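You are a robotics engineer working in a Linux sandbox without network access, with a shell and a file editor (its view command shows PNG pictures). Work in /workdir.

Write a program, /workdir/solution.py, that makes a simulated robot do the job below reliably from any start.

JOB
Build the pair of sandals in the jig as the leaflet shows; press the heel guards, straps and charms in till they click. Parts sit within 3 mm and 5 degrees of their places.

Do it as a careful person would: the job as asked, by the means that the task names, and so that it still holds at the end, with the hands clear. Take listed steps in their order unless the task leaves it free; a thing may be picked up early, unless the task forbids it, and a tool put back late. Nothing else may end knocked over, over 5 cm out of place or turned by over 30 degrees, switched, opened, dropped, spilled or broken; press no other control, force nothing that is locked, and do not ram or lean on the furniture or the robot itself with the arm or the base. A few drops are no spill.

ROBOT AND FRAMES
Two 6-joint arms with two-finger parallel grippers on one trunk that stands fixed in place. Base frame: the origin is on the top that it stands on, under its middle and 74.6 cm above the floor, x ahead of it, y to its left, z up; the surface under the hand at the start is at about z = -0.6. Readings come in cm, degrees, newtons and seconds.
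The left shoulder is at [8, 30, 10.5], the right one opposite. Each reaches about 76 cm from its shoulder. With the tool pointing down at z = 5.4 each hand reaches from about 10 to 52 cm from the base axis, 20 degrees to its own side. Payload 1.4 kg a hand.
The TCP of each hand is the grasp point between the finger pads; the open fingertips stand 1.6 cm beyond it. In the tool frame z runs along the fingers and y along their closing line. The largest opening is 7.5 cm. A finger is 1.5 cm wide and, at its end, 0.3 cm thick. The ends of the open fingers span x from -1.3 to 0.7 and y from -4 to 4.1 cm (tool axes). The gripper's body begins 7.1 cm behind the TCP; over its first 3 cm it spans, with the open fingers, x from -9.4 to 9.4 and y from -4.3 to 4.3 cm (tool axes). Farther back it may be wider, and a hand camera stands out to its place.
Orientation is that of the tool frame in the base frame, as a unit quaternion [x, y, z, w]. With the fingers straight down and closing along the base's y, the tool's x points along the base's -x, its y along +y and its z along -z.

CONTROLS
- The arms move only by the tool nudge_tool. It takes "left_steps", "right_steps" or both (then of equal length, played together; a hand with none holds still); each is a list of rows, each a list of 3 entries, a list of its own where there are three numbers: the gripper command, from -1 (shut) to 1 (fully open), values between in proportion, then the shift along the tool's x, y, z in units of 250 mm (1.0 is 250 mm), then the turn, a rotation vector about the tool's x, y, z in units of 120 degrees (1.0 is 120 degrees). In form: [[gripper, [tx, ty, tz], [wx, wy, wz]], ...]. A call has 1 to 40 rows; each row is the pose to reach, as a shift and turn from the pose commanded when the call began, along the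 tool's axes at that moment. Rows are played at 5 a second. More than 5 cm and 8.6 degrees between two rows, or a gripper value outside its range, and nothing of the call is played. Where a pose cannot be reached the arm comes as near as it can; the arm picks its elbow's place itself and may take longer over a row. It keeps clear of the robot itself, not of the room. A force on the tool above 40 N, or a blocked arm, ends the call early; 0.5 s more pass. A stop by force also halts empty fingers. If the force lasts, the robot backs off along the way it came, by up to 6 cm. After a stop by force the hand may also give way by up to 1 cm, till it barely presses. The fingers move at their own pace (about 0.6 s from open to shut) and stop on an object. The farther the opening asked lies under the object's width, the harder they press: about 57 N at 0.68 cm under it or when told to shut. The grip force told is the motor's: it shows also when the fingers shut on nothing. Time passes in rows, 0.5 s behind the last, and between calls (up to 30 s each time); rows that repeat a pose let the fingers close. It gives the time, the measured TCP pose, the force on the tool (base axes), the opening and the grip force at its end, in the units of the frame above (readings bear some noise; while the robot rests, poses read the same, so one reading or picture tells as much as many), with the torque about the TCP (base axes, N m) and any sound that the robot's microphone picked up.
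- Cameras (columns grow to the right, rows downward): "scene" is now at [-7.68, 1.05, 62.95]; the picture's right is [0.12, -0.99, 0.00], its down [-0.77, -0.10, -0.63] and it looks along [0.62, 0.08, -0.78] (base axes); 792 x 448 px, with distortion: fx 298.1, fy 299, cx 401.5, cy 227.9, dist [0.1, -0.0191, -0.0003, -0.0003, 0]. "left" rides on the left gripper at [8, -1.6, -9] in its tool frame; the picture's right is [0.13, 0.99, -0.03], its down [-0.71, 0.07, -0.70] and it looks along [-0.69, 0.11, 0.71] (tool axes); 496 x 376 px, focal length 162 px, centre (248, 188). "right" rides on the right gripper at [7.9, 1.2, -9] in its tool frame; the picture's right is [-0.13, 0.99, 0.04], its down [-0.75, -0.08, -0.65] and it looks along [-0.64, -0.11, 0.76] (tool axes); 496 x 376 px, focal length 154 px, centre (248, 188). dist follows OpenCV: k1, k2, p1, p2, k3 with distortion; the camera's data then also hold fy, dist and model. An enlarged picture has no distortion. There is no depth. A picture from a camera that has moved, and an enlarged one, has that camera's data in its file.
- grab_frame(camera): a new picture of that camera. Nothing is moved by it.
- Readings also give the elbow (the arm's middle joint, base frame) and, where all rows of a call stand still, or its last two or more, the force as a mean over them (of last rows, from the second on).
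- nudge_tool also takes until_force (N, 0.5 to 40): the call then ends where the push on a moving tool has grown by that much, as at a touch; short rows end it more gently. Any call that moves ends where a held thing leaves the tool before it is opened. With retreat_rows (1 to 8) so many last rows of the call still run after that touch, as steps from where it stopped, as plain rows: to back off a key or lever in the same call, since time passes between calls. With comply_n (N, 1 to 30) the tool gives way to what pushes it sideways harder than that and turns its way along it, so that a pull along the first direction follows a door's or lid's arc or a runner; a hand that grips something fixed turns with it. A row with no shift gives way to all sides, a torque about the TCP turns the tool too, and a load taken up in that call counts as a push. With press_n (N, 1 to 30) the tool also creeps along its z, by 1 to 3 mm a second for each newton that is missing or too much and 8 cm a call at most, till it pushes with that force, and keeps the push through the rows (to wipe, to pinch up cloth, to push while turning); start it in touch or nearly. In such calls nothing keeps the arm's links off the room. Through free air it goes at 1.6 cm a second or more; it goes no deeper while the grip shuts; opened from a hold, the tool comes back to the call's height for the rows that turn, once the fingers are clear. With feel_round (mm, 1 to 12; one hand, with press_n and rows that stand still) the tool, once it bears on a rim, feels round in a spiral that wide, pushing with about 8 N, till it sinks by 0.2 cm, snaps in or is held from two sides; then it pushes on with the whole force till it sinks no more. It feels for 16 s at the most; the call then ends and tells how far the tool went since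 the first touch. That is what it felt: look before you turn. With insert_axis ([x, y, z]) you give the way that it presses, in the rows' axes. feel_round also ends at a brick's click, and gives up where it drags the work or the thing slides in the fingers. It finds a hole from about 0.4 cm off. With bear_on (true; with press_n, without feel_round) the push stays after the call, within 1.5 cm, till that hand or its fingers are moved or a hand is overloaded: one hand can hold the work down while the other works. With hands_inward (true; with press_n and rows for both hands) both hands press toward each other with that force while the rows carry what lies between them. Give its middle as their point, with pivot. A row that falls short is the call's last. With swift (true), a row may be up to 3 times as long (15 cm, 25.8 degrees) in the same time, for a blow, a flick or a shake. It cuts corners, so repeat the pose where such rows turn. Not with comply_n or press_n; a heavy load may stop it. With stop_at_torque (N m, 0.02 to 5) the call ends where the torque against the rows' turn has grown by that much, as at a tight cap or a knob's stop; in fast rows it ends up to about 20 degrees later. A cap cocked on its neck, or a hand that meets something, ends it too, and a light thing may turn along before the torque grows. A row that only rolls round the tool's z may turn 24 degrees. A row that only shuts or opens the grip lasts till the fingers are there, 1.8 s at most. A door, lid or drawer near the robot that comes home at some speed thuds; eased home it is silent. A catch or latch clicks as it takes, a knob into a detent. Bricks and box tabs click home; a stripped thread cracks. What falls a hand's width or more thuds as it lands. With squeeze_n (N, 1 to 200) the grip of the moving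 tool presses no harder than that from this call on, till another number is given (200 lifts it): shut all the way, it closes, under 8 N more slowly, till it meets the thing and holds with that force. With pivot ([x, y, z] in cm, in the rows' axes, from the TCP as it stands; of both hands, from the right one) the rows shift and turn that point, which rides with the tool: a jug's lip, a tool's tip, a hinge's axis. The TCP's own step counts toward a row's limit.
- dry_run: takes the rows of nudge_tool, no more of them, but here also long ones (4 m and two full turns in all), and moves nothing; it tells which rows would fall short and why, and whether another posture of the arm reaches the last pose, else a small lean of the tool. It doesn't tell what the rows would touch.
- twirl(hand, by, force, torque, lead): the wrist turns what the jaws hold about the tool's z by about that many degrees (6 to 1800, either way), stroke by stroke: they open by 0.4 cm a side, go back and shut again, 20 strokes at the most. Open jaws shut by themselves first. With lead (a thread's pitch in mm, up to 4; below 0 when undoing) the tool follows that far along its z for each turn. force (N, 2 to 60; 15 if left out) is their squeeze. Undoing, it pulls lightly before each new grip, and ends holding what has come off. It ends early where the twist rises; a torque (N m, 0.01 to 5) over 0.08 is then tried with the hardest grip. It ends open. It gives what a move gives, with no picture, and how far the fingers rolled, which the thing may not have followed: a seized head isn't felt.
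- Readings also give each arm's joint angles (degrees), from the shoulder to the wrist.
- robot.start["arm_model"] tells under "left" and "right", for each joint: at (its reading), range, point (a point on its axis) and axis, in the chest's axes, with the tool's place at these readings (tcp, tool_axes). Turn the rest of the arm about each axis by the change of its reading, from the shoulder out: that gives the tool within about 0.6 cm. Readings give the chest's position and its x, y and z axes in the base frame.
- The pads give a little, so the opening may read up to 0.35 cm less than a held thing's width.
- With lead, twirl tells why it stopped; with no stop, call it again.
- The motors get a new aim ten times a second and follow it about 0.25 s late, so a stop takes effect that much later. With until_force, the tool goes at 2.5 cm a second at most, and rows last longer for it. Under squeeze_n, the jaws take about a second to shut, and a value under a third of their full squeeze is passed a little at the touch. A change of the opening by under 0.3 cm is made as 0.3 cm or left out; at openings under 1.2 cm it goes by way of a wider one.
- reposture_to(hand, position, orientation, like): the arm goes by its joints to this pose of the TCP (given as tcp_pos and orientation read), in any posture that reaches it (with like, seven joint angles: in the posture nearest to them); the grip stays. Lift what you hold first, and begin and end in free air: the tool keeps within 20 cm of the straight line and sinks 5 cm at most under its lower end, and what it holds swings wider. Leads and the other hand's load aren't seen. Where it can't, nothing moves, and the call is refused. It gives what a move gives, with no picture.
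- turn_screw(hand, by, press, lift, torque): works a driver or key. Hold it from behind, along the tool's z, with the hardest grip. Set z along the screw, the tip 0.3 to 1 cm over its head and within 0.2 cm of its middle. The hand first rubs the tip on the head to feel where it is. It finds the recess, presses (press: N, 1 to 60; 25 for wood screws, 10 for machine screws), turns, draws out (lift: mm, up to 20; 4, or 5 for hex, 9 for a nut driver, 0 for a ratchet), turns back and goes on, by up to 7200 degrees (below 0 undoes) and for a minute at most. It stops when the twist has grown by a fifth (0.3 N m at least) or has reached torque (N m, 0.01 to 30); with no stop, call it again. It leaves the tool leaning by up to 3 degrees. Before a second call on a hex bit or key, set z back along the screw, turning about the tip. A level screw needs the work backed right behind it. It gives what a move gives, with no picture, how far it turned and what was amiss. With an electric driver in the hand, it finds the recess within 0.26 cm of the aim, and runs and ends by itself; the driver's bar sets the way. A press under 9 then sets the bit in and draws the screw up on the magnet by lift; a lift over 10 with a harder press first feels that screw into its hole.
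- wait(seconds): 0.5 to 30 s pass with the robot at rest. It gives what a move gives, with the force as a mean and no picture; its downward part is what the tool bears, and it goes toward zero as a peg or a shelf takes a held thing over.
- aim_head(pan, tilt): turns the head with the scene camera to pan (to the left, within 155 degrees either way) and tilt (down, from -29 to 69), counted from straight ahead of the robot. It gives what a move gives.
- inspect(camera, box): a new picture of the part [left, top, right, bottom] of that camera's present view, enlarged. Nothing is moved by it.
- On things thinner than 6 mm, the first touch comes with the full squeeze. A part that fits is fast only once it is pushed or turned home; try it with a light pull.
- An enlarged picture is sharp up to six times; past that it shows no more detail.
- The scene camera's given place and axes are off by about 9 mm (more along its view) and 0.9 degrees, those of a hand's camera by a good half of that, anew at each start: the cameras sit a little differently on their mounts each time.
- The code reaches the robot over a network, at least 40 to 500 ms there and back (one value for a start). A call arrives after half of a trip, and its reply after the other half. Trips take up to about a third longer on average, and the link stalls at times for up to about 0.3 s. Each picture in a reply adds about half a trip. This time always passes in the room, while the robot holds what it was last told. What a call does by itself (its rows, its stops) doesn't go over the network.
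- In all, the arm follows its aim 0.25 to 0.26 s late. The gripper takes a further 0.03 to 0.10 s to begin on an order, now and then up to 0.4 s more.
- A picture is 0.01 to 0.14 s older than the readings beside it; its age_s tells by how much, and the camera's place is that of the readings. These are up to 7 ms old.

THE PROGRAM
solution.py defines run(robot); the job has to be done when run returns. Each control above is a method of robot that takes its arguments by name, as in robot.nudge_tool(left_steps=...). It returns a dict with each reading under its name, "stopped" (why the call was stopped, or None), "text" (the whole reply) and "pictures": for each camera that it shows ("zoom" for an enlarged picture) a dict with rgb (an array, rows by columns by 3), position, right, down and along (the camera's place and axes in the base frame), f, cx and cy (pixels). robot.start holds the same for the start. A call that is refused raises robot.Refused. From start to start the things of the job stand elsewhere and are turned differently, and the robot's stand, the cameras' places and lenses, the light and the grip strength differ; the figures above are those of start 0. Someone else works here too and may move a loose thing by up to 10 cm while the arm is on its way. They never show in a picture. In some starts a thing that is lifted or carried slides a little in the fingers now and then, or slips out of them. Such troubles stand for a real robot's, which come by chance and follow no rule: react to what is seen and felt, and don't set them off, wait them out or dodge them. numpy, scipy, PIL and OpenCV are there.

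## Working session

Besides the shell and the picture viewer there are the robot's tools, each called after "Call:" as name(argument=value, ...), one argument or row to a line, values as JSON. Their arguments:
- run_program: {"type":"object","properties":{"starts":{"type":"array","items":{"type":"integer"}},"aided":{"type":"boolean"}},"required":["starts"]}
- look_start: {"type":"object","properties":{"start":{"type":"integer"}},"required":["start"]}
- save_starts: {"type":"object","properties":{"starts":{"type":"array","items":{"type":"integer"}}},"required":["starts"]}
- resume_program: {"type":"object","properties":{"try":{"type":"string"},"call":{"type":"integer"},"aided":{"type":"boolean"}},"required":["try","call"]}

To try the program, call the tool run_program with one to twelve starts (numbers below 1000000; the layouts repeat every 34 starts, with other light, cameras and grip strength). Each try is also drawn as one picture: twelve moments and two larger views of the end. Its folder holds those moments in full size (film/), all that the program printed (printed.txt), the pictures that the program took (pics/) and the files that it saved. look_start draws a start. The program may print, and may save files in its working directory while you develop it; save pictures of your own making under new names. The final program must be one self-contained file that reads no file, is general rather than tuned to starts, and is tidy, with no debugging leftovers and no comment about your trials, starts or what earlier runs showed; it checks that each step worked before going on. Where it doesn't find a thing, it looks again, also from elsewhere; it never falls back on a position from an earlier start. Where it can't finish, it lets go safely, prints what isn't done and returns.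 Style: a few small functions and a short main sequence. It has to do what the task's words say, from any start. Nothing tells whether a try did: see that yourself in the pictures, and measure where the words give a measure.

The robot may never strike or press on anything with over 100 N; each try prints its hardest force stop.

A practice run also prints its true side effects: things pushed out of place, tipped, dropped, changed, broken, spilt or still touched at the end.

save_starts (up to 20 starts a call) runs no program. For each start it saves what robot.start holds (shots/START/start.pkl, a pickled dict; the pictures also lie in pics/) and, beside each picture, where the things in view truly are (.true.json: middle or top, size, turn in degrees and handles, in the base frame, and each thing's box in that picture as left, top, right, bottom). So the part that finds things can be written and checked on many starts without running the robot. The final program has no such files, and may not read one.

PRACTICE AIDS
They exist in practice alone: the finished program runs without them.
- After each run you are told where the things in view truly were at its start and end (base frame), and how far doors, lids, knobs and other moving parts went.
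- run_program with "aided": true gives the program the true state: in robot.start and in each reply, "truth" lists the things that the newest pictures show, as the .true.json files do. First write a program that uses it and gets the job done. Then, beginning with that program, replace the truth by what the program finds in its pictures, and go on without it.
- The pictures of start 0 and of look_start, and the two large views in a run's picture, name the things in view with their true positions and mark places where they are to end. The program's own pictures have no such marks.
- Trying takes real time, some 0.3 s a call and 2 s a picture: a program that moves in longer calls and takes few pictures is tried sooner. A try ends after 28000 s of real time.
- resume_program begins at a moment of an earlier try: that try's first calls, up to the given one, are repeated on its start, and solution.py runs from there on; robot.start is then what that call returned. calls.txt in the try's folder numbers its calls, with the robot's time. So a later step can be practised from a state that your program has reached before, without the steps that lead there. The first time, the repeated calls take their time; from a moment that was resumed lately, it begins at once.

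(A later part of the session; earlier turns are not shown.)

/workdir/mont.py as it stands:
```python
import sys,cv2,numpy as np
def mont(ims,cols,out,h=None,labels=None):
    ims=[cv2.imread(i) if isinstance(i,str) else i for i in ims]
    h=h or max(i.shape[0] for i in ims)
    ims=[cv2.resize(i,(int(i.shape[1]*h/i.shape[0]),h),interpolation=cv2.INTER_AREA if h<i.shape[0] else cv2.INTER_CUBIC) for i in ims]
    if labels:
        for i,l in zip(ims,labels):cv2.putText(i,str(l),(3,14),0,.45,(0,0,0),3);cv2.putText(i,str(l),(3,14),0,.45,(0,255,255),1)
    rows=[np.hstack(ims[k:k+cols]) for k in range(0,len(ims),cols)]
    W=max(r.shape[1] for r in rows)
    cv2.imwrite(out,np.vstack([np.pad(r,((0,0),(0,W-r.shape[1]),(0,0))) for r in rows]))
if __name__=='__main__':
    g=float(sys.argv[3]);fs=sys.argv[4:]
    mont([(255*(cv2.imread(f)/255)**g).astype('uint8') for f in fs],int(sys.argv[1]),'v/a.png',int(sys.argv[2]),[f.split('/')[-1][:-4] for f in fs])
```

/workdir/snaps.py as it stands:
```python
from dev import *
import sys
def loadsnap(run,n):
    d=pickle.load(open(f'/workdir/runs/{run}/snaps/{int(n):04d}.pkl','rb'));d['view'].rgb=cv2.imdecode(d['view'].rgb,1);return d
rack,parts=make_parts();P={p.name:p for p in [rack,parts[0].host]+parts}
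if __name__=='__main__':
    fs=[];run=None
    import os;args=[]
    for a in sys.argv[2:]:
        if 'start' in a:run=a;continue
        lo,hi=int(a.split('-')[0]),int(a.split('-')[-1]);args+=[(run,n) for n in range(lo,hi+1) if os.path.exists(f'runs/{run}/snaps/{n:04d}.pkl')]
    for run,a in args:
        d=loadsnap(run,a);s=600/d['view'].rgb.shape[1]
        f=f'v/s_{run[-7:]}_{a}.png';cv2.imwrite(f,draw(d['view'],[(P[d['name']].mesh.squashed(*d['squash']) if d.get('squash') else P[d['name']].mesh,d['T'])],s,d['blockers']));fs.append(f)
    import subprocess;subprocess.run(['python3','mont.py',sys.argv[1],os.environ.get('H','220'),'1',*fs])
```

Call:
run_program(
  starts=[361,351,345,359,365,357,358,363,370,342,343,346],
)

```text
start 361: the program ran to its end; ended at 1359 s after 463 calls; force stops 0; side effects: none; picture: runs/059_start361/film.png
truly, at the start (base frame, cm): left-foot sandal sole middle [52.4, -40.3, 0.4], turned -171.0 degrees; round heel cushion middle [16.1, 12.1, -0.3], turned 171.0 degrees; square toe cushion middle [38.0, 24.0, -0.3], turned -77.0 degrees; left-foot footbed middle [24.0, 26.4, -0.2], turned -98.0 degrees; right-foot sandal sole middle [18.8, 41.8, 0.4], turned -47.0 degrees; round heel cushion middle [14.9, -27.4, -0.3], turned -49.0 degrees; square toe cushion middle [12.4, 2.8, -0.3], turned -1.0 degrees; right-foot footbed middle [32.3, -29.2, -0.2], turned -42.0 degrees; orange heel guard middle [58.7, -8.6, 0.4], turned -160.0 degrees; orange sandal strap middle [55.6, 10.2, 1.6], turned 122.0 degrees; yellow star charm middle [25.2, 19.2, 0.0], turned -30.0 degrees; blue ball charm middle [41.6, -8.8, 0.0], turned -161.0 degrees; white cloud charm middle [25.5, -19.7, -0.1], turned -168.0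 degrees; teal heel guard middle [17.1, -1.7, 0.4], turned -159.0 degrees; teal sandal strap middle [37.8, 34.1, 1.6], turned -155.0 degrees; purple flower charm middle [56.6, -1.7, 0.0], turned 55.0 degrees
truly, at the end (base frame, cm): left-foot sandal sole middle [52.4, -40.3, 0.4], turned -171.0 degrees; round heel cushion middle [16.1, 12.1, -0.3], turned 171.0 degrees; square toe cushion middle [32.1, 49.2, -0.3], turned -78.0 degrees; left-foot footbed middle [24.0, 26.4, -0.2], turned -98.0 degrees; right-foot sandal sole middle [18.8, 41.8, 0.4], turned -47.0 degrees; round heel cushion middle [14.9, -27.4, -0.3], turned -49.0 degrees; square toe cushion middle [12.4, 2.8, -0.3], turned -1.0 degrees; right-foot footbed middle [32.3, -29.2, -0.2], turned -42.0 degrees; orange heel guard middle [42.1, -17.8, 0.4], turned 107.0 degrees; orange sandal strap middle [14.6, -12.2, 1.6], turned -79.0 degrees; yellow star charm middle [25.2, 19.2, 0.0], turned -30.0 degrees; blue ball charm middle [41.6, -8.8, 0.0], turned -161.0 degrees; white cloud charm middle [25.5, -19.7, -0.1], turned -168.0 degrees; teal heel guard middle [17.1, -1.7, 0.4], turned -159.0 degrees; teal sandal strap middle [32.3, 37.9, 1.6], turned -79.0 degrees; purple flower charm middle [37.2, -42.7, 0.0], turned -88.0 degrees
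Stopped: no hand gets at the green diamond charm. Not fitted: left sole, right sole, left round cushion, left square cushion, right round cushion, right square cushion, left footbed, right footbed, orange heel guard, teal heel guard, orange strap, teal strap, white cloud charm, blue ball charm, yellow star charm, green diamond charm, red heart charm, purple flower charm.

start 351: the program ran to its end; ended at 2607 s after 1154 calls; force stops 0; side effects: none; picture: runs/059_start351/film.png
truly, at the start (base frame, cm): left-foot sandal sole middle [23.8, -26.5, 0.3], turned -165.0 degrees; round heel cushion middle [22.6, 21.4, -0.4], turned 46.0 degrees; square toe cushion middle [40.9, 34.1, -0.4], turned -26.0 degrees; left-foot footbed middle [36.1, 49.4, -0.3], turned -81.0 degrees; right-foot sandal sole middle [41.8, 62.0, 0.3], turned 85.0 degrees; round heel cushion middle [20.1, 4.2, -0.4], turned 12.0 degrees; square toe cushion middle [18.2, 25.1, -0.4], turned 176.0 degrees; right-foot footbed middle [34.5, -11.9, -0.3], turned 0.0 degrees; orange heel guard middle [22.6, 38.1, 0.3], turned 20.0 degrees; orange sandal strap middle [55.8, 32.4, 1.5], turned 31.0 degrees; yellow star charm middle [65.4, 7.2, -0.1], turned 85.0 degrees; blue ball charm middle [54.8, 25.6, -0.1], turned -77.0 degrees; white cloud charm middle [25.4, 30.5, -0.2], turned 95.0 degrees; teal heel guard middle [62.0, 3.2, 0.3], turned 102.0 degrees; teal sandal strap middle [47.1, -11.7, 1.5], turned -162.0 degrees; purple flower charm middle [46.3, 10.4, 0.3], turned -11.0 degrees
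truly, at the end (base frame, cm): left-foot sandal sole middle [42.6, 21.4, 0.7], turned -101.0 degrees; square toe cushion middle [43.7, 11.0, 0.8], turned -101.0 degrees; left-foot footbed middle [42.8, 21.3, 1.7], turned -101.0 degrees; right-foot sandal sole middle [40.5, 11.6, 0.7], turned -102.0 degrees; right-foot footbed middle [40.7, 11.5, 1.7], turned -102.0 degrees; orange heel guard middle [35.7, 22.7, 2.2], turned -100.0 degrees; orange sandal strap middle [45.6, 20.8, 2.8], turned -101.0 degrees; yellow star charm middle [47.5, 20.5, 5.2], turned -30.0 degrees; blue ball charm middle [45.6, 20.8, 5.2], turned -32.0 degrees; white cloud charm middle [43.8, 21.1, 5.2], turned -103.0 degrees; teal heel guard middle [33.6, 13.1, 2.3], turned -102.0 degrees; teal sandal strap middle [43.5, 11.0, 2.8], turned -101.0 degrees; purple flower charm middle [45.4, 10.6, 5.2], turned -100.0 degrees; red heart charm middle [43.5, 11.0, 5.2], turned -103.0 degrees; green diamond charm middle [41.6, 11.4, 5.2], turned 167.0 degrees

start 345: the program ran to its end; ended at 2656 s after 1201 calls; force stops 0; side effects: none; picture: runs/059_start345/film.png
truly, at the start (base frame, cm): left-foot sandal sole middle [16.7, 15.5, 0.9], turned 87.0 degrees; round heel cushion middle [64.6, -34.7, 0.3], turned 146.0 degrees; square toe cushion middle [40.1, 5.8, 0.3], turned -141.0 degrees; left-foot footbed middle [15.1, 1.3, 0.3], turned 70.0 degrees; right-foot sandal sole middle [58.6, -61.6, 0.9], turned 164.0 degrees; round heel cushion middle [69.0, -18.3, 0.3], turned 61.0 degrees; square toe cushion middle [34.6, 11.0, 0.3], turned -9.0 degrees; right-foot footbed middle [23.8, -35.3, 0.3], turned -159.0 degrees; orange heel guard middle [18.9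, -19.2, 0.9], turned 96.0 degrees; orange sandal strap middle [31.5, 1.3, 2.2], turned 1.0 degrees; yellow star charm middle [27.1, -37.4, 1.5], turned -27.0 degrees; blue ball charm middle [49.0, 1.5, 0.6], turned 64.0 degrees; white cloud charm middle [23.4, -25.4, 0.4], turned 72.0 degrees; teal heel guard middle [23.6, -6.2, 0.9], turned 174.0 degrees; teal sandal strap middle [54.1, -35.0, 2.2], turned -127.0 degrees; red heart charm middle [41.8, -24.7, 1.0], turned 138.0 degrees
truly, at the end (base frame, cm): left-foot sandal sole middle [40.4, -13.7, 1.3], turned -79.0 degrees; square toe cushion middle [45.4, -22.9, 1.5], turned 103.0 degrees; left-foot footbed middle [40.7, -13.7, 2.3], turned -79.0 degrees; right-foot sandal sole middle [42.2, -23.6, 1.3], turned -79.0 degrees; round heel cushion middle [37.0, -24.6, 1.5], turned 66.0 degrees; square toe cushion middle [43.6, -13.1, 1.5], turned 101.0 degrees; right-foot footbed middle [42.4, -23.5, 2.3], turned -79.0 degrees; orange heel guard middle [33.5, -15.0, 2.9], turned -79.0 degrees; orange sandal strap middle [43.4, -13.1, 3.4], turned -79.0 degrees; yellow star charm middle [18.5, 6.4, 0.6], turned 70.0 degrees; blue ball charm middle [37.2, 29.7, 0.6], turned 120.0 degrees; white cloud charm middle [23.4, -25.4, 0.4], turned 72.0 degrees; teal heel guard middle [35.3, -24.9, 2.9], turned -80.0 degrees; teal sandal strap middle [45.2, -23.0, 3.4], turned -78.0 degrees; purple flower charm middle [39.5, -39.6, 0.6], turned 64.0 degrees; green diamond charm middle [37.6, -48.6, 0.6], turned -168.0 degrees
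Stopped: the white cloud charm is not where it was seen. Not fitted: white cloud charm, blue ball charm, yellow star charm, green diamond charm, red heart charm, purple flower charm.

start 359: the program ran to its end; ended at 2554 s after 1130 calls; force stops 0; side effects: none; picture: runs/059_start359/film.png
truly, at the start (base frame, cm): left-foot sandal sole middle [26.8, 44.8, 0.6], turned -62.0 degrees; square toe cushion middle [24.1, 24.9, -0.1], turned -91.0 degrees; left-foot footbed middle [20.7, -18.9, 0.0], turned 102.0 degrees; right-foot sandal sole middle [33.5, -37.6, 0.6], turned 173.0 degrees; round heel cushion middle [18.2, -11.0, -0.1], turned 117.0 degrees; square toe cushion middle [21.6, 0.4, -0.1], turned -131.0 degrees; right-foot footbed middle [33.0, 54.9, 0.0], turned 92.0 degrees; orange heel guard middle [16.9, 21.3, 0.6], turned -95.0 degrees; orange sandal strap middle [41.7, 29.4, 1.8], turned -88.0 degrees; yellow star charm middle [48.4, -11.0, 0.2], turned 11.0 degrees; blue ball charm middle [29.3, 23.0, 0.2], turned 89.0 degrees; white cloud charm middle [35.8, -15.6, 0.1], turned -135.0 degrees; teal heel guard middle [62.7, 10.3, 0.6], turned 136.0 degrees; teal sandal strap middle [13.5, 1.0, 1.8], turned 66.0 degrees; purple flower charm middle [54.3, 9.8, 0.2], turned 98.0 degrees; red heart charm middle [36.1, 14.6, 0.6], turned 37.0 degrees
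truly, at the end (base frame, cm): left-foot sandal sole middle [35.5, 12.5, 1.0], turned -87.0 degrees; left-foot footbed middle [35.7, 12.4, 2.0], turned -87.0 degrees; right-foot sandal sole middle [36.2, 2.4, 1.0], turned -87.0 degrees; right-foot footbed middle [36.4, 2.5, 2.0], turned -87.0 degrees; orange heel guard middle [28.5, 12.0, 2.5], turned -85.0 degrees; orange sandal strap middle [38.5, 12.6, 3.0], turned -87.0 degrees; yellow star charm middle [40.5, 12.7, 5.5], turned -158.0 degrees; blue ball charm middle [38.5, 12.6, 5.5], turned -161.0 degrees; white cloud charm middle [36.7, 12.5, 5.5], turned -87.0 degrees; teal heel guard middle [29.2, 2.1, 2.5], turned -87.0 degrees; teal sandal strap middle [39.2, 2.6, 3.0], turned -88.0 degrees; purple flower charm middle [41.1, 2.7, 5.5], turned 129.0 degrees; red heart charm middle [39.2, 2.6, 5.5], turned -89.0 degrees; green diamond charm middle [37.3, 2.5, 5.5], turned -88.0 degrees

start 365: the program ran to its end; ended at 2463 s after 1120 calls; force stops 0; side effects: none; picture: runs/059_start365/film.png
truly, at the start (base frame, cm): left-foot sandal sole middle [34.4, 56.4, 0.4], turned 82.0 degrees; round heel cushion middle [22.9, 5.7, -0.2], turned 115.0 degrees; square toe cushion middle [15.0, 6.5, -0.2], turned -147.0 degrees; left-foot footbed middle [16.2, -16.1, -0.2], turned -22.0 degrees; right-foot sandal sole middle [46.8, -30.7, 0.4], turned 115.0 degrees; round heel cushion middle [29.1, -3.6, -0.2], turned -55.0 degrees; square toe cushion middle [44.4, -11.5, -0.2], turned -99.0 degrees; right-foot footbed middle [42.7, 35.7, -0.2], turned -71.0 degrees; orange heel guard middle [36.2, -8.4, 0.5], turned 56.0 degrees; orange sandal strap middle [60.7, 4.6, 1.7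], turned -34.0 degrees; yellow star charm middle [48.6, -12.9, 0.1], turned 147.0 degrees; blue ball charm middle [58.0, -3.8, 0.1], turned 26.0 degrees; white cloud charm middle [23.1, 12.8, -0.1], turned -152.0 degrees; teal heel guard middle [20.4, 21.1, 0.5], turned -152.0 degrees; teal sandal strap middle [27.4, 33.4, 1.7], turned -63.0 degrees; purple flower charm middle [50.4, 5.8, 0.0], turned 155.0 degrees
truly, at the end (base frame, cm): left-foot sandal sole middle [39.5, 17.3, 0.8], turned -95.0 degrees; left-foot footbed middle [39.8, 17.2, 1.8], turned -95.0 degrees; right-foot sandal sole middle [38.6, 7.3, 0.8], turned -95.0 degrees; right-foot footbed middle [38.7, 7.4, 1.8], turned -95.0 degrees; orange heel guard middle [32.5, 17.9, 2.4], turned -95.0 degrees; orange sandal strap middle [42.5, 17.0, 2.9], turned -95.0 degrees; yellow star charm middle [44.5, 16.8, 5.4], turned -167.0 degrees; blue ball charm middle [42.5, 17.0, 5.4], turned 83.0 degrees; white cloud charm middle [40.7, 17.2, 5.4], turned -96.0 degrees; teal heel guard middle [31.6, 7.9, 2.4], turned -94.0 degrees; teal sandal strap middle [41.6, 7.1, 2.9], turned -95.0 degrees; purple flower charm middle [43.5, 6.9, 5.4], turned -24.0 degrees; red heart charm middle [41.6, 7.1, 5.4], turned -94.0 degrees; green diamond charm middle [39.7, 7.2, 5.4], turned 174.0 degrees

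start 357: the program ran to its end; ended at 2421 s after 994 calls; force stops 0; side effects: none; picture: runs/059_start357/film.png
truly, at the start (base frame, cm): left-foot sandal sole middle [22.6, -36.3, 0.8], turned 43.0 degrees; round heel cushion middle [57.5, 40.0, 0.1], turned 2.0 degrees; square toe cushion middle [51.7, 18.1, 0.1], turned 49.0 degrees; left-foot footbed middle [22.0, 30.5, 0.2], turned -32.0 degrees; right-foot sandal sole middle [31.5, 49.1, 0.8], turned -69.0 degrees; round heel cushion middle [59.1, -0.8, 0.1], turned -86.0 degrees; square toe cushion middle [48.1, -15.6, 0.1], turned -151.0 degrees; right-foot footbed middle [14.7, -4.4, 0.2], turned 150.0 degrees; orange heel guard middle [33.2, 29.6, 0.8], turned 93.0 degrees; orange sandal strap middle [43.2, 26.4, 2.0], turned 150.0 degrees; yellow star charm middle [26.9, -4.3, 0.5], turned -25.0 degrees; blue ball charm middle [38.6, 31.0, 0.4], turned -15.0 degrees; white cloud charm middle [54.1, 36.1, 0.3], turned -35.0 degrees; teal heel guard middle [18.3, 16.8, 0.8], turned -73.0 degrees; teal sandal strap middle [50.3, -24.4, 2.0], turned 156.0 degrees; purple flower charm middle [39.6, -2.0, 0.9], turned -9.0 degrees
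truly, at the end (base frame, cm): left-foot sandal sole middle [39.3, 10.6, 1.2], turned -102.0 degrees; round heel cushion middle [32.0, 1.9, 1.3], turned 32.0 degrees; square toe cushion middle [42.4, 10.0, 1.3], turned -101.0 degrees; left-foot footbed middle [39.5, 10.5, 2.2], turned -102.0 degrees; right-foot sandal sole middle [37.2, 0.7, 1.2], turned -103.0 degrees; round heel cushion middle [34.0, 11.7, 1.3], turned -172.0 degrees; right-foot footbed middle [37.4, 0.8, 2.2], turned -102.0 degrees; orange heel guard middle [32.4, 12.0, 2.8], turned -101.0 degrees; orange sandal strap middle [42.3, 10.0, 3.3], turned -101.0 degrees; yellow star charm middle [44.1, 9.5, 5.7], turned -176.0 degrees; blue ball charm middle [42.3, 10.0, 5.7], turned -9.0 degrees; white cloud charm middle [40.5, 10.3, 5.7], turned -102.0 degrees; teal heel guard middle [30.4, 2.3, 2.8], turned -103.0 degrees; teal sandal strap middle [40.2, 0.1, 3.3], turned -103.0 degrees; purple flower charm middle [42.1, -0.3, 5.7], turned -104.0 degrees; red heart charm middle [40.2, 0.1, 5.7], turned -101.0 degrees

start 358: the program ran to its end; ended at 3708 s after 1722 calls; force stops 0; side effects: none; picture: runs/059_start358/film.png
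truly, at the start (base frame, cm): left-foot sandal sole middle [15.8, -48.2, 0.7], turned -100.0 degrees; round heel cushion middle [7.3, -5.9, 0.1], turned -110.0 degrees; square toe cushion middle [14.7, 7.1, 0.1], turned 100.0 degrees; left-foot footbed middle [35.2, 25.1, 0.1], turned -109.0 degrees; right-foot sandal sole middle [38.0, 38.8, 0.7], turned 90.0 degrees; round heel cushion middle [36.6, -34.8, 0.1], turned 72.0 degrees; square toe cushion middle [49.6, -16.0, 0.1], turned -25.0 degrees; right-foot footbed middle [23.8, -28.5, 0.1], turned -123.0 degrees; orange heel guard middle [15.5, -3.9, 0.7], turned -108.0 degrees; orange sandal strap middle [53.8, -0.1, 2.0], turned -81.0 degrees; yellow star charm middle [31.5, -10.4, 0.8], turned -100.0 degrees; blue ball charm middle [18.1, 3.3, 0.4], turned -44.0 degrees; white cloud charm middle [35.1, -18.9, 0.2], turned -53.0 degrees; teal heel guard middle [-2.5, -26.9, 0.7], turned -22.0 degrees; teal sandal strap middle [39.4, -27.1, 2.0], turned -158.0 degrees; purple flower charm middle [47.2, -20.5, 0.4], turned 92.0 degrees
truly, at the end (base frame, cm): left-foot sandal sole middle [32.2, 1.2, 1.1], turned -99.0 degrees; left-foot footbed middle [32.4, 1.1, 2.1], turned -99.0 degrees; right-foot sandal sole middle [30.5, -8.8, 1.1], turned -100.0 degrees; right-foot footbed middle [30.7, -8.7, 2.1], turned -100.0 degrees; orange heel guard middle [25.2, 2.2, 2.7], turned -100.0 degrees; orange sandal strap middle [35.1, 0.6, 3.2], turned -99.0 degrees; yellow star charm middle [37.0, 0.4, 5.6], turned 45.0 degrees; blue ball charm middle [35.1, 0.6, 5.6], turned -134.0 degrees; white cloud charm middle [33.3, 0.9, 5.6], turned -111.0 degrees; teal heel guard middle [23.6, -7.6, 2.7], turned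 -101.0 degrees; teal sandal strap middle [33.5, -9.2, 3.2], turned -100.0 degrees; purple flower charm middle [35.4, -9.5, 5.6], turned 46.0 degrees; red heart charm middle [33.5, -9.2, 5.6], turned -102.0 degrees; green diamond charm middle [31.6, -8.9, 5.6], turned -9.0 degrees

start 363: the program ran to its end; ended at 2009 s after 950 calls; force stops 0; side effects: none; picture: runs/059_start363/film.png
truly, at the start (base frame, cm): left-foot sandal sole middle [32.2, 58.0, 0.6], turned 70.0 degrees; round heel cushion middle [17.8, 27.1, 0.0], turned -86.0 degrees; square toe cushion middle [11.4, 23.4, 0.0], turned -175.0 degrees; left-foot footbed middle [29.3, 47.8, 0.0], turned -71.0 degrees; right-foot sandal sole middle [24.7, -23.6, 0.6], turned 112.0 degrees; round heel cushion middle [14.6, 6.9, 0.0], turned -176.0 degrees; square toe cushion middle [17.3, 12.0, 0.0], turned 166.0 degrees; right-foot footbed middle [36.7, -11.0, 0.0], turned 90.0 degrees; orange heel guard middle [19.4, 67.5, 0.7], turned -25.0 degrees; orange sandal strap middle [20.5, 38.4, 1.9], turned 45.0 degrees; yellow star charm middle [53.0, 23.4, 0.3], turned -80.0 degrees; white cloud charm middle [35.6, 43.2, 0.1], turned -144.0 degrees; teal heel guard middle [58.8, 16.1, 0.7], turned 135.0 degrees; teal sandal strap middle [30.5, 2.5, 1.9], turned 121.0 degrees; purple flower charm middle [18.1, 32.9, 0.3], turned -6.0 degrees; red heart charm middle [10.6, 7.7, 0.3], turned -111.0 degrees
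truly, at the end (base frame, cm): left-foot sandal sole middle [32.3, 25.7, 1.0], turned -86.0 degrees; left-foot footbed middle [32.5, 25.7, 2.0], turned -86.0 degrees; right-foot sandal sole middle [33.1, 15.6, 1.0], turned -86.0 degrees; right-foot footbed middle [33.2, 15.6, 2.0], turned -86.0 degrees; orange heel guard middle [25.3, 25.1, 2.6], turned -85.0 degrees; orange sandal strap middle [35.3, 25.9, 3.1], turned -85.0 degrees; yellow star charm middle [37.3, 26.1, 5.5], turned -85.0 degrees; blue ball charm middle [35.3, 25.9, 5.5], turned 133.0 degrees; white cloud charm middle [33.5, 25.7, 5.5], turned -87.0 degrees; teal heel guard middle [26.1, 15.1, 2.6], turned -86.0 degrees; teal sandal strap middle [36.1, 15.8, 3.1], turned -86.0 degrees; purple flower charm middle [38.0, 15.9, 5.5], turned -86.0 degrees; red heart charm middle [36.1, 15.8, 5.5], turned -86.0 degrees; green diamond charm middle [34.2, 15.7, 5.5], turned 94.0 degrees

start 370: the program ran to its end; ended at 1758 s after 948 calls; force stops 0; side effects: none; picture: runs/059_start370/film.png
truly, at the start (base frame, cm): left-foot sandal sole middle [33.4, -27.0, 1.0], turned -83.0 degrees; round heel cushion middle [19.1, 18.9, 0.4], turned -29.0 degrees; square toe cushion middle [20.8, 36.3, 0.4], turned -130.0 degrees; left-foot footbed middle [47.6, 46.7, 0.4], turned 77.0 degrees; right-foot sandal sole middle [40.9, 61.9, 1.0], turned -134.0 degrees; round heel cushion middle [28.5, 1.2, 0.4], turned -16.0 degrees; square toe cushion middle [13.9, 26.2, 0.4], turned 72.0 degrees; right-foot footbed middle [45.5, -14.0, 0.4], turned 74.0 degrees; orange heel guard middle [14.5, 45.7, 1.0], turned -97.0 degrees; orange sandal strap middle [52.1, 34.0, 2.3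], turned -68.0 degrees; yellow star charm middle [60.2, 5.2, 0.7], turned -23.0 degrees; blue ball charm middle [25.9, 22.8, 0.7], turned -54.0 degrees; white cloud charm middle [60.4, 11.2, 0.5], turned 154.0 degrees; teal heel guard middle [62.6, 23.1, 1.0], turned -89.0 degrees; teal sandal strap middle [28.0, -15.0, 2.3], turned -106.0 degrees; purple flower charm middle [29.2, 33.9, 0.7], turned 133.0 degrees
truly, at the end (base frame, cm): left-foot sandal sole middle [40.3, 23.6, 1.4], turned -100.0 degrees; round heel cushion middle [35.1, 24.5, 1.6], turned -29.0 degrees; square toe cushion middle [43.5, 23.0, 1.6], turned 80.0 degrees; left-foot footbed middle [47.6, 46.7, 0.4], turned 77.0 degrees; right-foot sandal sole middle [38.5, 13.7, 1.4], turned -101.0 degrees; round heel cushion middle [33.3, 14.7, 1.6], turned -12.0 degrees; square toe cushion middle [13.9, 26.2, 0.4], turned 72.0 degrees; right-foot footbed middle [45.5, -14.0, 0.4], turned 74.0 degrees; orange sandal strap middle [52.1, 34.0, 2.3], turned -68.0 degrees; yellow star charm middle [30.9, 51.7, 0.7], turned -28.0 degrees; blue ball charm middle [25.9, 22.8, 0.7], turned -54.0 degrees; white cloud charm middle [19.4, -2.3, 0.9], turned -138.0 degrees; teal heel guard middle [22.5, 57.4, 1.0], turned -107.0 degrees; teal sandal strap middle [28.0, -15.0, 2.3], turned -106.0 degrees; purple flower charm middle [29.2, 33.9, 0.7], turned 133.0 degrees; red heart charm middle [19.4, 8.0, 0.7], turned 159.0 degrees
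Stopped: the right square cushion is not where it was seen. Not fitted: right square cushion, left footbed, right footbed, orange heel guard, teal heel guard, orange strap, teal strap, white cloud charm, blue ball charm, yellow star charm, green diamond charm, red heart charm, purple flower charm.

start 342: the program ran to its end; ended at 3044 s after 1257 calls; force stops 1, the hardest at 42 N; side effects: none; picture: runs/059_start342/film.png
truly, at the start (base frame, cm): left-foot sandal sole middle [23.2, 21.2, 0.6], turned -83.0 degrees; round heel cushion middle [36.2, -0.4, 0.0], turned -148.0 degrees; square toe cushion middle [11.4, -16.7, 0.0], turned -47.0 degrees; left-foot footbed middle [35.7, 8.7, 0.0], turned -73.0 degrees; right-foot sandal sole middle [47.9, -54.4, 0.6], turned -81.0 degrees; round heel cushion middle [21.4, -41.7, 0.0], turned 3.0 degrees; square toe cushion middle [53.9, -32.5, 0.0], turned -64.0 degrees; right-foot footbed middle [44.6, -40.1, 0.0], turned -57.0 degrees; orange heel guard middle [39.1, -32.0, 0.7], turned 87.0 degrees; orange sandal strap middle [21.5, -18.1, 1.9], turned -150.0 degrees; yellow star charm middle [64.8, -13.4, 0.3], turned -118.0 degrees; blue ball charm middle [13.9, -5.0, 0.3], turned -30.0 degrees; white cloud charm middle [52.0, -5.1, 0.1], turned -73.0 degrees; teal heel guard middle [50.6, -61.1, 0.7], turned 5.0 degrees; teal sandal strap middle [64.7, -33.9, 1.9], turned 170.0 degrees; purple flower charm middle [51.3, -28.6, 0.3], turned -56.0 degrees
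truly, at the end (base frame, cm): left-foot sandal sole middle [39.7, -11.0, 1.0], turned -75.0 degrees; left-foot footbed middle [39.9, -10.9, 2.0], turned -75.0 degrees; right-foot sandal sole middle [42.3, -20.7, 1.0], turned -75.0 degrees; right-foot footbed middle [42.5, -20.7, 2.0], turned -75.0 degrees; orange heel guard middle [33.0, -12.8, 2.6], turned -76.0 degrees; orange sandal strap middle [42.7, -10.2, 3.1], turned -75.0 degrees; yellow star charm middle [44.4, -9.7, 5.5], turned 71.0 degrees; blue ball charm middle [42.7, -10.2, 5.5], turned -72.0 degrees; white cloud charm middle [40.9, -10.7, 5.5], turned -72.0 degrees; teal heel guard middle [35.5, -22.5, 2.6], turned -75.0 degrees; teal sandal strap middle [45.2, -19.9, 3.1], turned -75.0 degrees; purple flower charm middle [47.0, -19.3, 5.5], turned -3.0 degrees; red heart charm middle [45.2, -19.9, 5.5], turned -75.0 degrees; green diamond charm middle [43.4, -20.4, 5.5], turned 17.0 degrees

start 343: the program ran to its end; ended at 2745 s after 1166 calls; force stops 0; side effects: none; picture: runs/059_start343/film.png
truly, at the start (base frame, cm): left-foot sandal sole middle [11.1, -13.1, 0.6], turned 33.0 degrees; round heel cushion middle [33.1, 40.7, 0.0], turned 57.0 degrees; square toe cushion middle [20.6, 32.1, 0.0], turned -78.0 degrees; left-foot footbed middle [39.4, -24.5, 0.0], turned 135.0 degrees; right-foot sandal sole middle [51.9, 46.7, 0.6], turned 104.0 degrees; round heel cushion middle [29.9, -18.4, 0.0], turned 37.0 degrees; square toe cushion middle [24.9, -6.4, 0.0], turned -178.0 degrees; right-foot footbed middle [47.4, 33.3, 0.0], turned -130.0 degrees; orange heel guard middle [22.3, 23.9, 0.7], turned 96.0 degrees; orange sandal strap middle [14.5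, 13.1, 1.9], turned 38.0 degrees; yellow star charm middle [31.3, 1.5, 0.7], turned 135.0 degrees; blue ball charm middle [36.3, 24.5, 0.3], turned 8.0 degrees; white cloud charm middle [60.9, 27.9, 0.1], turned -163.0 degrees; teal heel guard middle [24.6, -22.2, 0.7], turned 132.0 degrees; teal sandal strap middle [44.4, 23.2, 1.9], turned 25.0 degrees; purple flower charm middle [43.8, 6.0, 0.7], turned 177.0 degrees
truly, at the end (base frame, cm): left-foot sandal sole middle [38.6, 10.9, 1.0], turned -121.0 degrees; round heel cushion middle [28.9, 5.2, 1.2], turned 58.0 degrees; left-foot footbed middle [38.7, 10.8, 2.0], turned -120.0 degrees; right-foot sandal sole middle [33.4, 2.3, 1.0], turned -122.0 degrees; right-foot footbed middle [33.6, 2.2, 2.0], turned -122.0 degrees; orange heel guard middle [32.5, 14.5, 2.6], turned -120.0 degrees; orange sandal strap middle [41.1, 9.4, 3.1], turned -120.0 degrees; yellow star charm middle [42.8, 8.5, 5.5], turned -47.0 degrees; blue ball charm middle [41.1, 9.4, 5.5], turned -127.0 degrees; white cloud charm middle [39.6, 10.3, 5.5], turned -120.0 degrees; teal heel guard middle [27.4, 6.0, 2.6], turned -122.0 degrees; teal sandal strap middle [36.0, 0.7, 3.1], turned -122.0 degrees; purple flower charm middle [37.6, -0.3, 5.7], turned 95.0 degrees; red heart charm middle [35.9, 0.8, 5.5], turned -123.0 degrees; green diamond charm middle [34.4, 1.8, 5.5], turned 57.0 degrees; packet of price tickets middle [34.5, -54.4, 1.8], turned -100.0 degrees

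start 346: the program ran to its end; ended at 2460 s after 1119 calls; force stops 0; side effects: none; picture: runs/059_start346/film.png
truly, at the start (base frame, cm): left-foot sandal sole middle [42.9, 46.2, 0.4], turned -106.0 degrees; round heel cushion middle [29.2, 19.8, -0.3], turned -80.0 degrees; square toe cushion middle [34.0, 15.5, -0.3], turned 101.0 degrees; left-foot footbed middle [26.0, -31.7, -0.2], turned 111.0 degrees; right-foot sandal sole middle [50.3, -40.9, 0.4], turned 116.0 degrees; round heel cushion middle [10.3, 11.8, -0.3], turned -117.0 degrees; square toe cushion middle [20.0, -18.1, -0.3], turned -13.0 degrees; right-foot footbed middle [23.9, 28.6, -0.2], turned -86.0 degrees; orange heel guard middle [15.6, 8.5, 0.4], turned 111.0 degrees; orange sandal strap middle [38.4, 24.5, 1.6], turned -131.0 degrees; yellow star charm middle [49.3, 17.2, 0.0], turned 16.0 degrees; blue ball charm middle [56.3, -4.5, 0.0], turned 10.0 degrees; white cloud charm middle [36.1, -19.2, -0.1], turned -69.0 degrees; teal heel guard middle [18.6, -3.3, 0.4], turned 111.0 degrees; teal sandal strap middle [42.8, -19.6, 1.6], turned 34.0 degrees; purple flower charm middle [58.5, -19.0, 0.0], turned 174.0 degrees
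truly, at the end (base frame, cm): left-foot sandal sole middle [38.1, 7.8, 0.8], turned -89.0 degrees; round heel cushion middle [32.7, 7.8, 0.9], turned -76.0 degrees; square toe cushion middle [41.2, 7.9, 0.9], turned 90.0 degrees; left-foot footbed middle [38.3, 7.8, 1.8], turned -90.0 degrees; right-foot sandal sole middle [38.1, -2.3, 0.8], turned -88.0 degrees; right-foot footbed middle [38.2, -2.1, 1.8], turned -89.0 degrees; orange heel guard middle [31.1, 7.7, 2.3], turned -89.0 degrees; orange sandal strap middle [41.1, 7.8, 2.8], turned -89.0 degrees; yellow star charm middle [43.0, 7.9, 5.3], turned -15.0 degrees; blue ball charm middle [41.1, 7.8, 5.3], turned -85.0 degrees; white cloud charm middle [39.3, 7.8, 5.3], turned -88.0 degrees; teal heel guard middle [31.1, -2.4, 2.3], turned -88.0 degrees; teal sandal strap middle [41.1, -2.2, 2.8], turned -89.0 degrees; purple flower charm middle [43.0, -2.2, 5.3], turned -162.0 degrees; red heart charm middle [41.1, -2.2, 5.3], turned -92.0 degrees; green diamond charm middle [39.2, -2.2, 5.3], turned 90.0 degrees
```

```bash
cd /workdir; ./R 059 | sed 's/\(<nohand@[0-9]*>\)\{3,\}/<nohand..>/g' | cut -c1-520
```

```text
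342 1257 O|rhea a|wclo a|ysta a|||||||gdia a||rfoo D<drop@453>lD.m|ogua aD...<entry@541>|lfoo m|ogua D..<FORCE@591>|lfoo m|ogua <gone@615>laD.mm|lfoo m|tgua aD.mmF|rfoo m|tgua aaD.mm|rfoo m|||wclo a.D...m|||gdia aD....m||
343 1166 O|ysta a|rhea a|pflo a|||||||||ogua aaD.mmF|lfoo mmm|ogua aaD.mm|lfoo m|tgua a<drop@667>aD.mmF|rfoo m|tgua aaD.mm|rfoo m|ostr D...mm||wclo aaaa.D.m|||||
345 1201 O|wclo a|rhea a<moved@146><gone@152>llll|bbal a|lrou S|gdia a|pflo a|rrou SSa||rsol SaD.m||lsqu <gone@431>lD.mmm||||ysta a|rfoo D.mmm|ogua aaD.mmF|lfoo m|ogua aaD.mm|lfoo m|tgua aD.mmF|rfoo m|tgua aaD.mm|rfoo m||tstr D...mm|wclo <gone@1067>la<sit@1082><gone@1095>l<gone@1103><gone@1110><gone@1118>llla<moved@1166><gone@1173>la<moved@1193><gone@1200> GAVE@1201 
346 1119 O|rhea a|ysta a|bbal a|gdia a|pflo a|||||rrou D.mmm||||ogua aaD..mmF|lfoo m|ogua aaD.mm|lfoo m|tgua aa<drop@738>D.mm|rfoo m||tstr a<drop@836>laD..mm|wclo a..D.m|||||
351 1154 O|pflo a|bbal a|tgua a|ysta a<moved@186>Sa<sit@217>||rsol aaD.m|||||||ogua aD.mmF|lfoo m|ogua aaD.mm|lfoo m|tgua aD.mmF|rfoo m|tgua aaD.mm|rfoo m|||wclo aa...D..m|||||
357 994 O|pflo a|lrou a|||||||||ogua aD..mmF|lfoo m|ogua aaD.mm|lfoo m||rfoo mm|||wclo a...D...m|||||
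358 1722 O|rhea a|ysta a|pflo a|rsqu a|ostr a|||||||||ogua aaD...<entry@570>|lfoo m|ogua D...<entry@631>llll|lfoo m|ogua D.mmF|lfoo m|ogua aaD.mm|lfoo m|tgua Sa<sit@845>laaD...<entry@949>l|rfoo mm|tgua D...<entry@1032>|rfoo m|tgua D...<entry@1092>|rfoo m|tgua D.|rfoo m|tgua D.mmF|rfoo mm|tgua aaD.mm|rfoo m|||wclo a..D.m|bbal aaaD.m|||rhea D......mm|
359 1130 O|rrou |rhea a|gdia a|ysta a|pflo a|tgua a<sit@214>la<reach@235>|||||rrou <gone@367>l5SD.m||||ogua aaD.mm|lfoo m||rfoo m|ostr D....mm||wclo aa...D...m|bbal D....m|ysta D....mm|gdia D....m|rhea D....mm|pflo D...m
361 463 O|pflo a|ogua a|ostr a|gdia SSSSa<moved@264><gone@272>lSSSaaa<nohand..> GAVE@463 
363 950 O|bbal <gone@110>lll|ysta a|tgua a|||lrou D<drop@257>lD.mmm<seat@315>m|||||||lfoo m|tgua aaD.mm|rfoo mm|||wclo a<moved@711>aa.D.m|||||
365 1120 O|gdia S|pflo a<moved@147><gone@156>l|gdia a|pflo a|bbal a|ostr a|||||||||ogua aaD.mm|lfoo m|tgua aaD.mmF|rfoo mm|tgua aaD.mm|rfoo m|||wclo a...D.m|||||
370 948 O|tgua a<sit@137>lSa|wclo Saa<moved@219>a<moved@228>Sa<moved@259><gone@269>lSa||||||rsqu <gone@476>l<gone@487>l36<unseen@621>l<gone@635><gone@644>l36<unseen@777>l<gone@791><gone@800>l36<unseen@933>l<gone@947> GAVE@948 
```

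```bash
cd /workdir; export OPENBLAS_NUM_THREADS=1; W=140 ./L 059_start370 "look_over\|travelled" | awk '$1>=460&&$1<=490'; W=140 ./L 059_start345 "look_over\|travelled" | grep cloud | awk '$1<=1120'; H=200 python3 snaps.py 7 059_start370 466-487 059_start345 1058-1103 | tail -1
```

```text
463 refit right sole .77 [-.11 .06 -.01 .04 -.12 -.21]
464 refit right round .67 [-.09 -.03 .1 -.18 .15 -1.57]
464 misfit right round .1 .11 .0 clicked False
464 == right square real 699 cpu 88
468 rec right square .24 [-.09 .66 -1.21 8.49 4.33 .77] tilt 10.56 low -1.94 
468 rec right square .29 [1.34 .33 -.06 -123.9 -17.52 107.47] tilt 97.76 low -2.44 SLANT
472 rec right square .21 [-.04 -.26 .61 -8.19 -2.45 -177.31] tilt 5.32 low .04 
472 rec right square .21 [-.04 -.26 .61 -8.19 -2.45 -177.31] tilt 5.32 low .04 SLANT
476 rec right square .2 [-.03 -.22 .66 -3.87 4.49 2.17] tilt 5.88 low .07 
476 TROUBLE right square the right square is not where it was seen
482 rec right square -.11 [.66 -2.46 1.72 1.32 7.43 112.8] tilt 6.38 low 1.77 
485 rec right square -.07 [1.64 .92 1.01 -1.68 5.06 49.05] tilt 5.17 low 1.1 
487 rec right square -.13 [.02 .63 .42 -1.27 4.34 8.48] tilt 4.52 low .53 
487 TROUBLE right square the right square is not where it was seen
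109 == white cloud real 200 cpu 22
111 rec white cloud .43 [.82 1.09 .16 -89.38 -25.71 35.42] tilt 88.8 low .3 
111 rec white cloud .5 [.86 1.09 .29 -85.74 72.79 110.71] tilt 91.32 low .17 SLANT
123 aside white cloud right 19.55 None [32.26 -23.68] tilt 91.32 90.0 tool 35.31 18.99 pad [.08 1.31] w 1.4 2.5
127 refit white cloud .59 [-.04 .05 -.14 -2.51 -1.38 5.88]
133 gripped white cloud width 1.29 of 1.4 force 52.9 [-.01 . . . . .02]
135 refit white cloud .51 [. .08 -.13 -1.98 -1.1 4.16]
136 refit white cloud .68 [.1 .04 -.48 -9.81 14.9 -4.58]
136 put white cloud None .35 lean .0 grasp off [.18 -.05 -.16 .54 -.01 4.31]
138 refit white cloud .58 [-.01 -.01 .04 -2.04 -.2 -.04]
139 refit white cloud .72 [.18 -.28 -.21 -19.19 -7.57 -10.]
167 rec white cloud .58 [.47 -.89 .09 -164.77 -48.71 -3.3] tilt 88.17 low .07 
1061 == white cloud real 1804 cpu 109
1063 rec white cloud .38 [-.2 -.18 .2 111.74 27.26 -3.2] tilt 92.95 low .26 
1063 rec white cloud .38 [-.2 -.18 .2 111.74 27.26 -3.2] tilt 92.95 low .26 SLANT
1065 rec white cloud .39 [-.11 -.16 .15 111.92 27.38 -3.19] tilt 92.98 low .21 
1065 rec white cloud .39 [-.11 -.16 .15 111.92 27.38 -3.19] tilt 92.98 low .21 SLANT
1067 rec white cloud .32 [-.28 -.24 -.27 12.91 -125.25 -75.6] tilt 55.64 low -.04 
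1067 rec white cloud .32 [-.28 -.24 -.27 12.91 -125.25 -75.6] tilt 55.64 low -.04 SLANT
1067 TROUBLE white cloud the white cloud is not where it was seen
1071 rec white cloud .63 [-.11 -.4 -. -47.85 -85.36 64.38] tilt 88.9 low .03 
1073 rec white cloud .61 [-.05 .08 .1 1.14 -.28 .18] tilt 88.38 low .12 
1073 aside white cloud right 49.4 None [-20.25 -13.14] tilt 88.38 90.0 tool 16.26 30.84 pad [.08 1.33] w 1.4 2.5
1076 refit white cloud .59 [.08 .07 -.15 -.8 .07 -1.64]
1079 gripped white cloud width 1.27 of 1.4 force 53.1 [-.03 .06 -.01 -.11 -.02 .19]
1081 refit white cloud .38 [.1 -.12 .02 .58 -.15 4.03]
1082 refit white cloud .53 [.11 .03 . 49.74 7.61 6.4]
1082 TROUBLE white cloud the white cloud does not sit in the hand as it should
1082 put white cloud None .58 lean .0 grasp off [. . . . -. -.]
1085 refit white cloud .43 [-.1 -. -.04 3.12 1.03 -.72]
1086 refit white cloud .59 [-.13 .01 .08 -50.18 10.48 2.68]
1091 rec white cloud .32 [-.25 -.91 -.11 -158.43 21.2 3.24] tilt 87.48 low .15 
1091 rec white cloud .32 [-.25 -.91 -.11 -158.43 21.2 3.24] tilt 87.48 low .15 SLANT
1093 rec white cloud .31 [-.23 -.87 -.11 -158.1 21.69 2.94] tilt 87.62 low .15 
1093 rec white cloud .31 [-.23 -.87 -.11 -158.1 21.69 2.94] tilt 87.62 low .15 SLANT
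1095 rec white cloud .26 [-.67 -1.14 -.4 62.15 -8.35 -11.67] tilt 84.96 low -.03 
1095 rec white cloud .26 [-.67 -1.14 -.4 62.15 -8.35 -11.67] tilt 84.96 low -.03 SLANT
1095 TROUBLE white cloud the white cloud is not where it was seen
1099 rec white cloud .16 [-1.29 -.43 .07 90.51 52.72 92.43] tilt 90.67 low .12 
1101 rec white cloud .2 [-1.69 -.25 .31 -5.83 -152.63 21.17] tilt 30.08 low .42 
1101 rec white cloud .2 [-1.69 -.25 .31 -5.83 -152.63 21.17] tilt 30.08 low .42 SLANT
1103 rec white cloud .2 [1.82 -.8 -.15 -164.08 64.97 -4.03] tilt 4.18 low -.05 
1103 TROUBLE white cloud the white cloud is not where it was seen
1105 rec white cloud .2 [-1. -.52 .01 83.36 52.31 95.92] tilt 96.44 low -.03 
1107 rec white cloud .22 [.05 -.32 . -7.85 -149.16 14.76] tilt 31.85 low .12 
1107 rec white cloud .22 [.05 -.32 . -7.85 -149.16 14.76] tilt 31.85 low .12 SLANT
1110 rec white cloud .16 [.63 -.77 .16 1.95 2.43 -.02] tilt 176.99 low .02 
1110 TROUBLE white cloud the white cloud is not where it was seen
1113 rec white cloud .18 [.59 -.08 -.12 -.22 174.47 -21.19] tilt 14.31 low -.04 
1115 rec white cloud .28 [-.01 -.35 .37 7.42 106.17 -137.7] tilt 104.54 low .32 
1115 rec white cloud .28 [-.01 -.35 .37 7.42 106.17 -137.7] tilt 104.54 low .32 SLANT
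1118 rec white cloud .24 [2.4 -1.04 -2.7 -136.9 -42.62 -43.] tilt 44.72 low -2.63 
1118 rec white cloud .24 [2.4 -1.04 -2.7 -136.9 -42.62 -43.] tilt 44.72 low -2.63 SLANT
1118 TROUBLE white cloud the white cloud is not where it was seen
```

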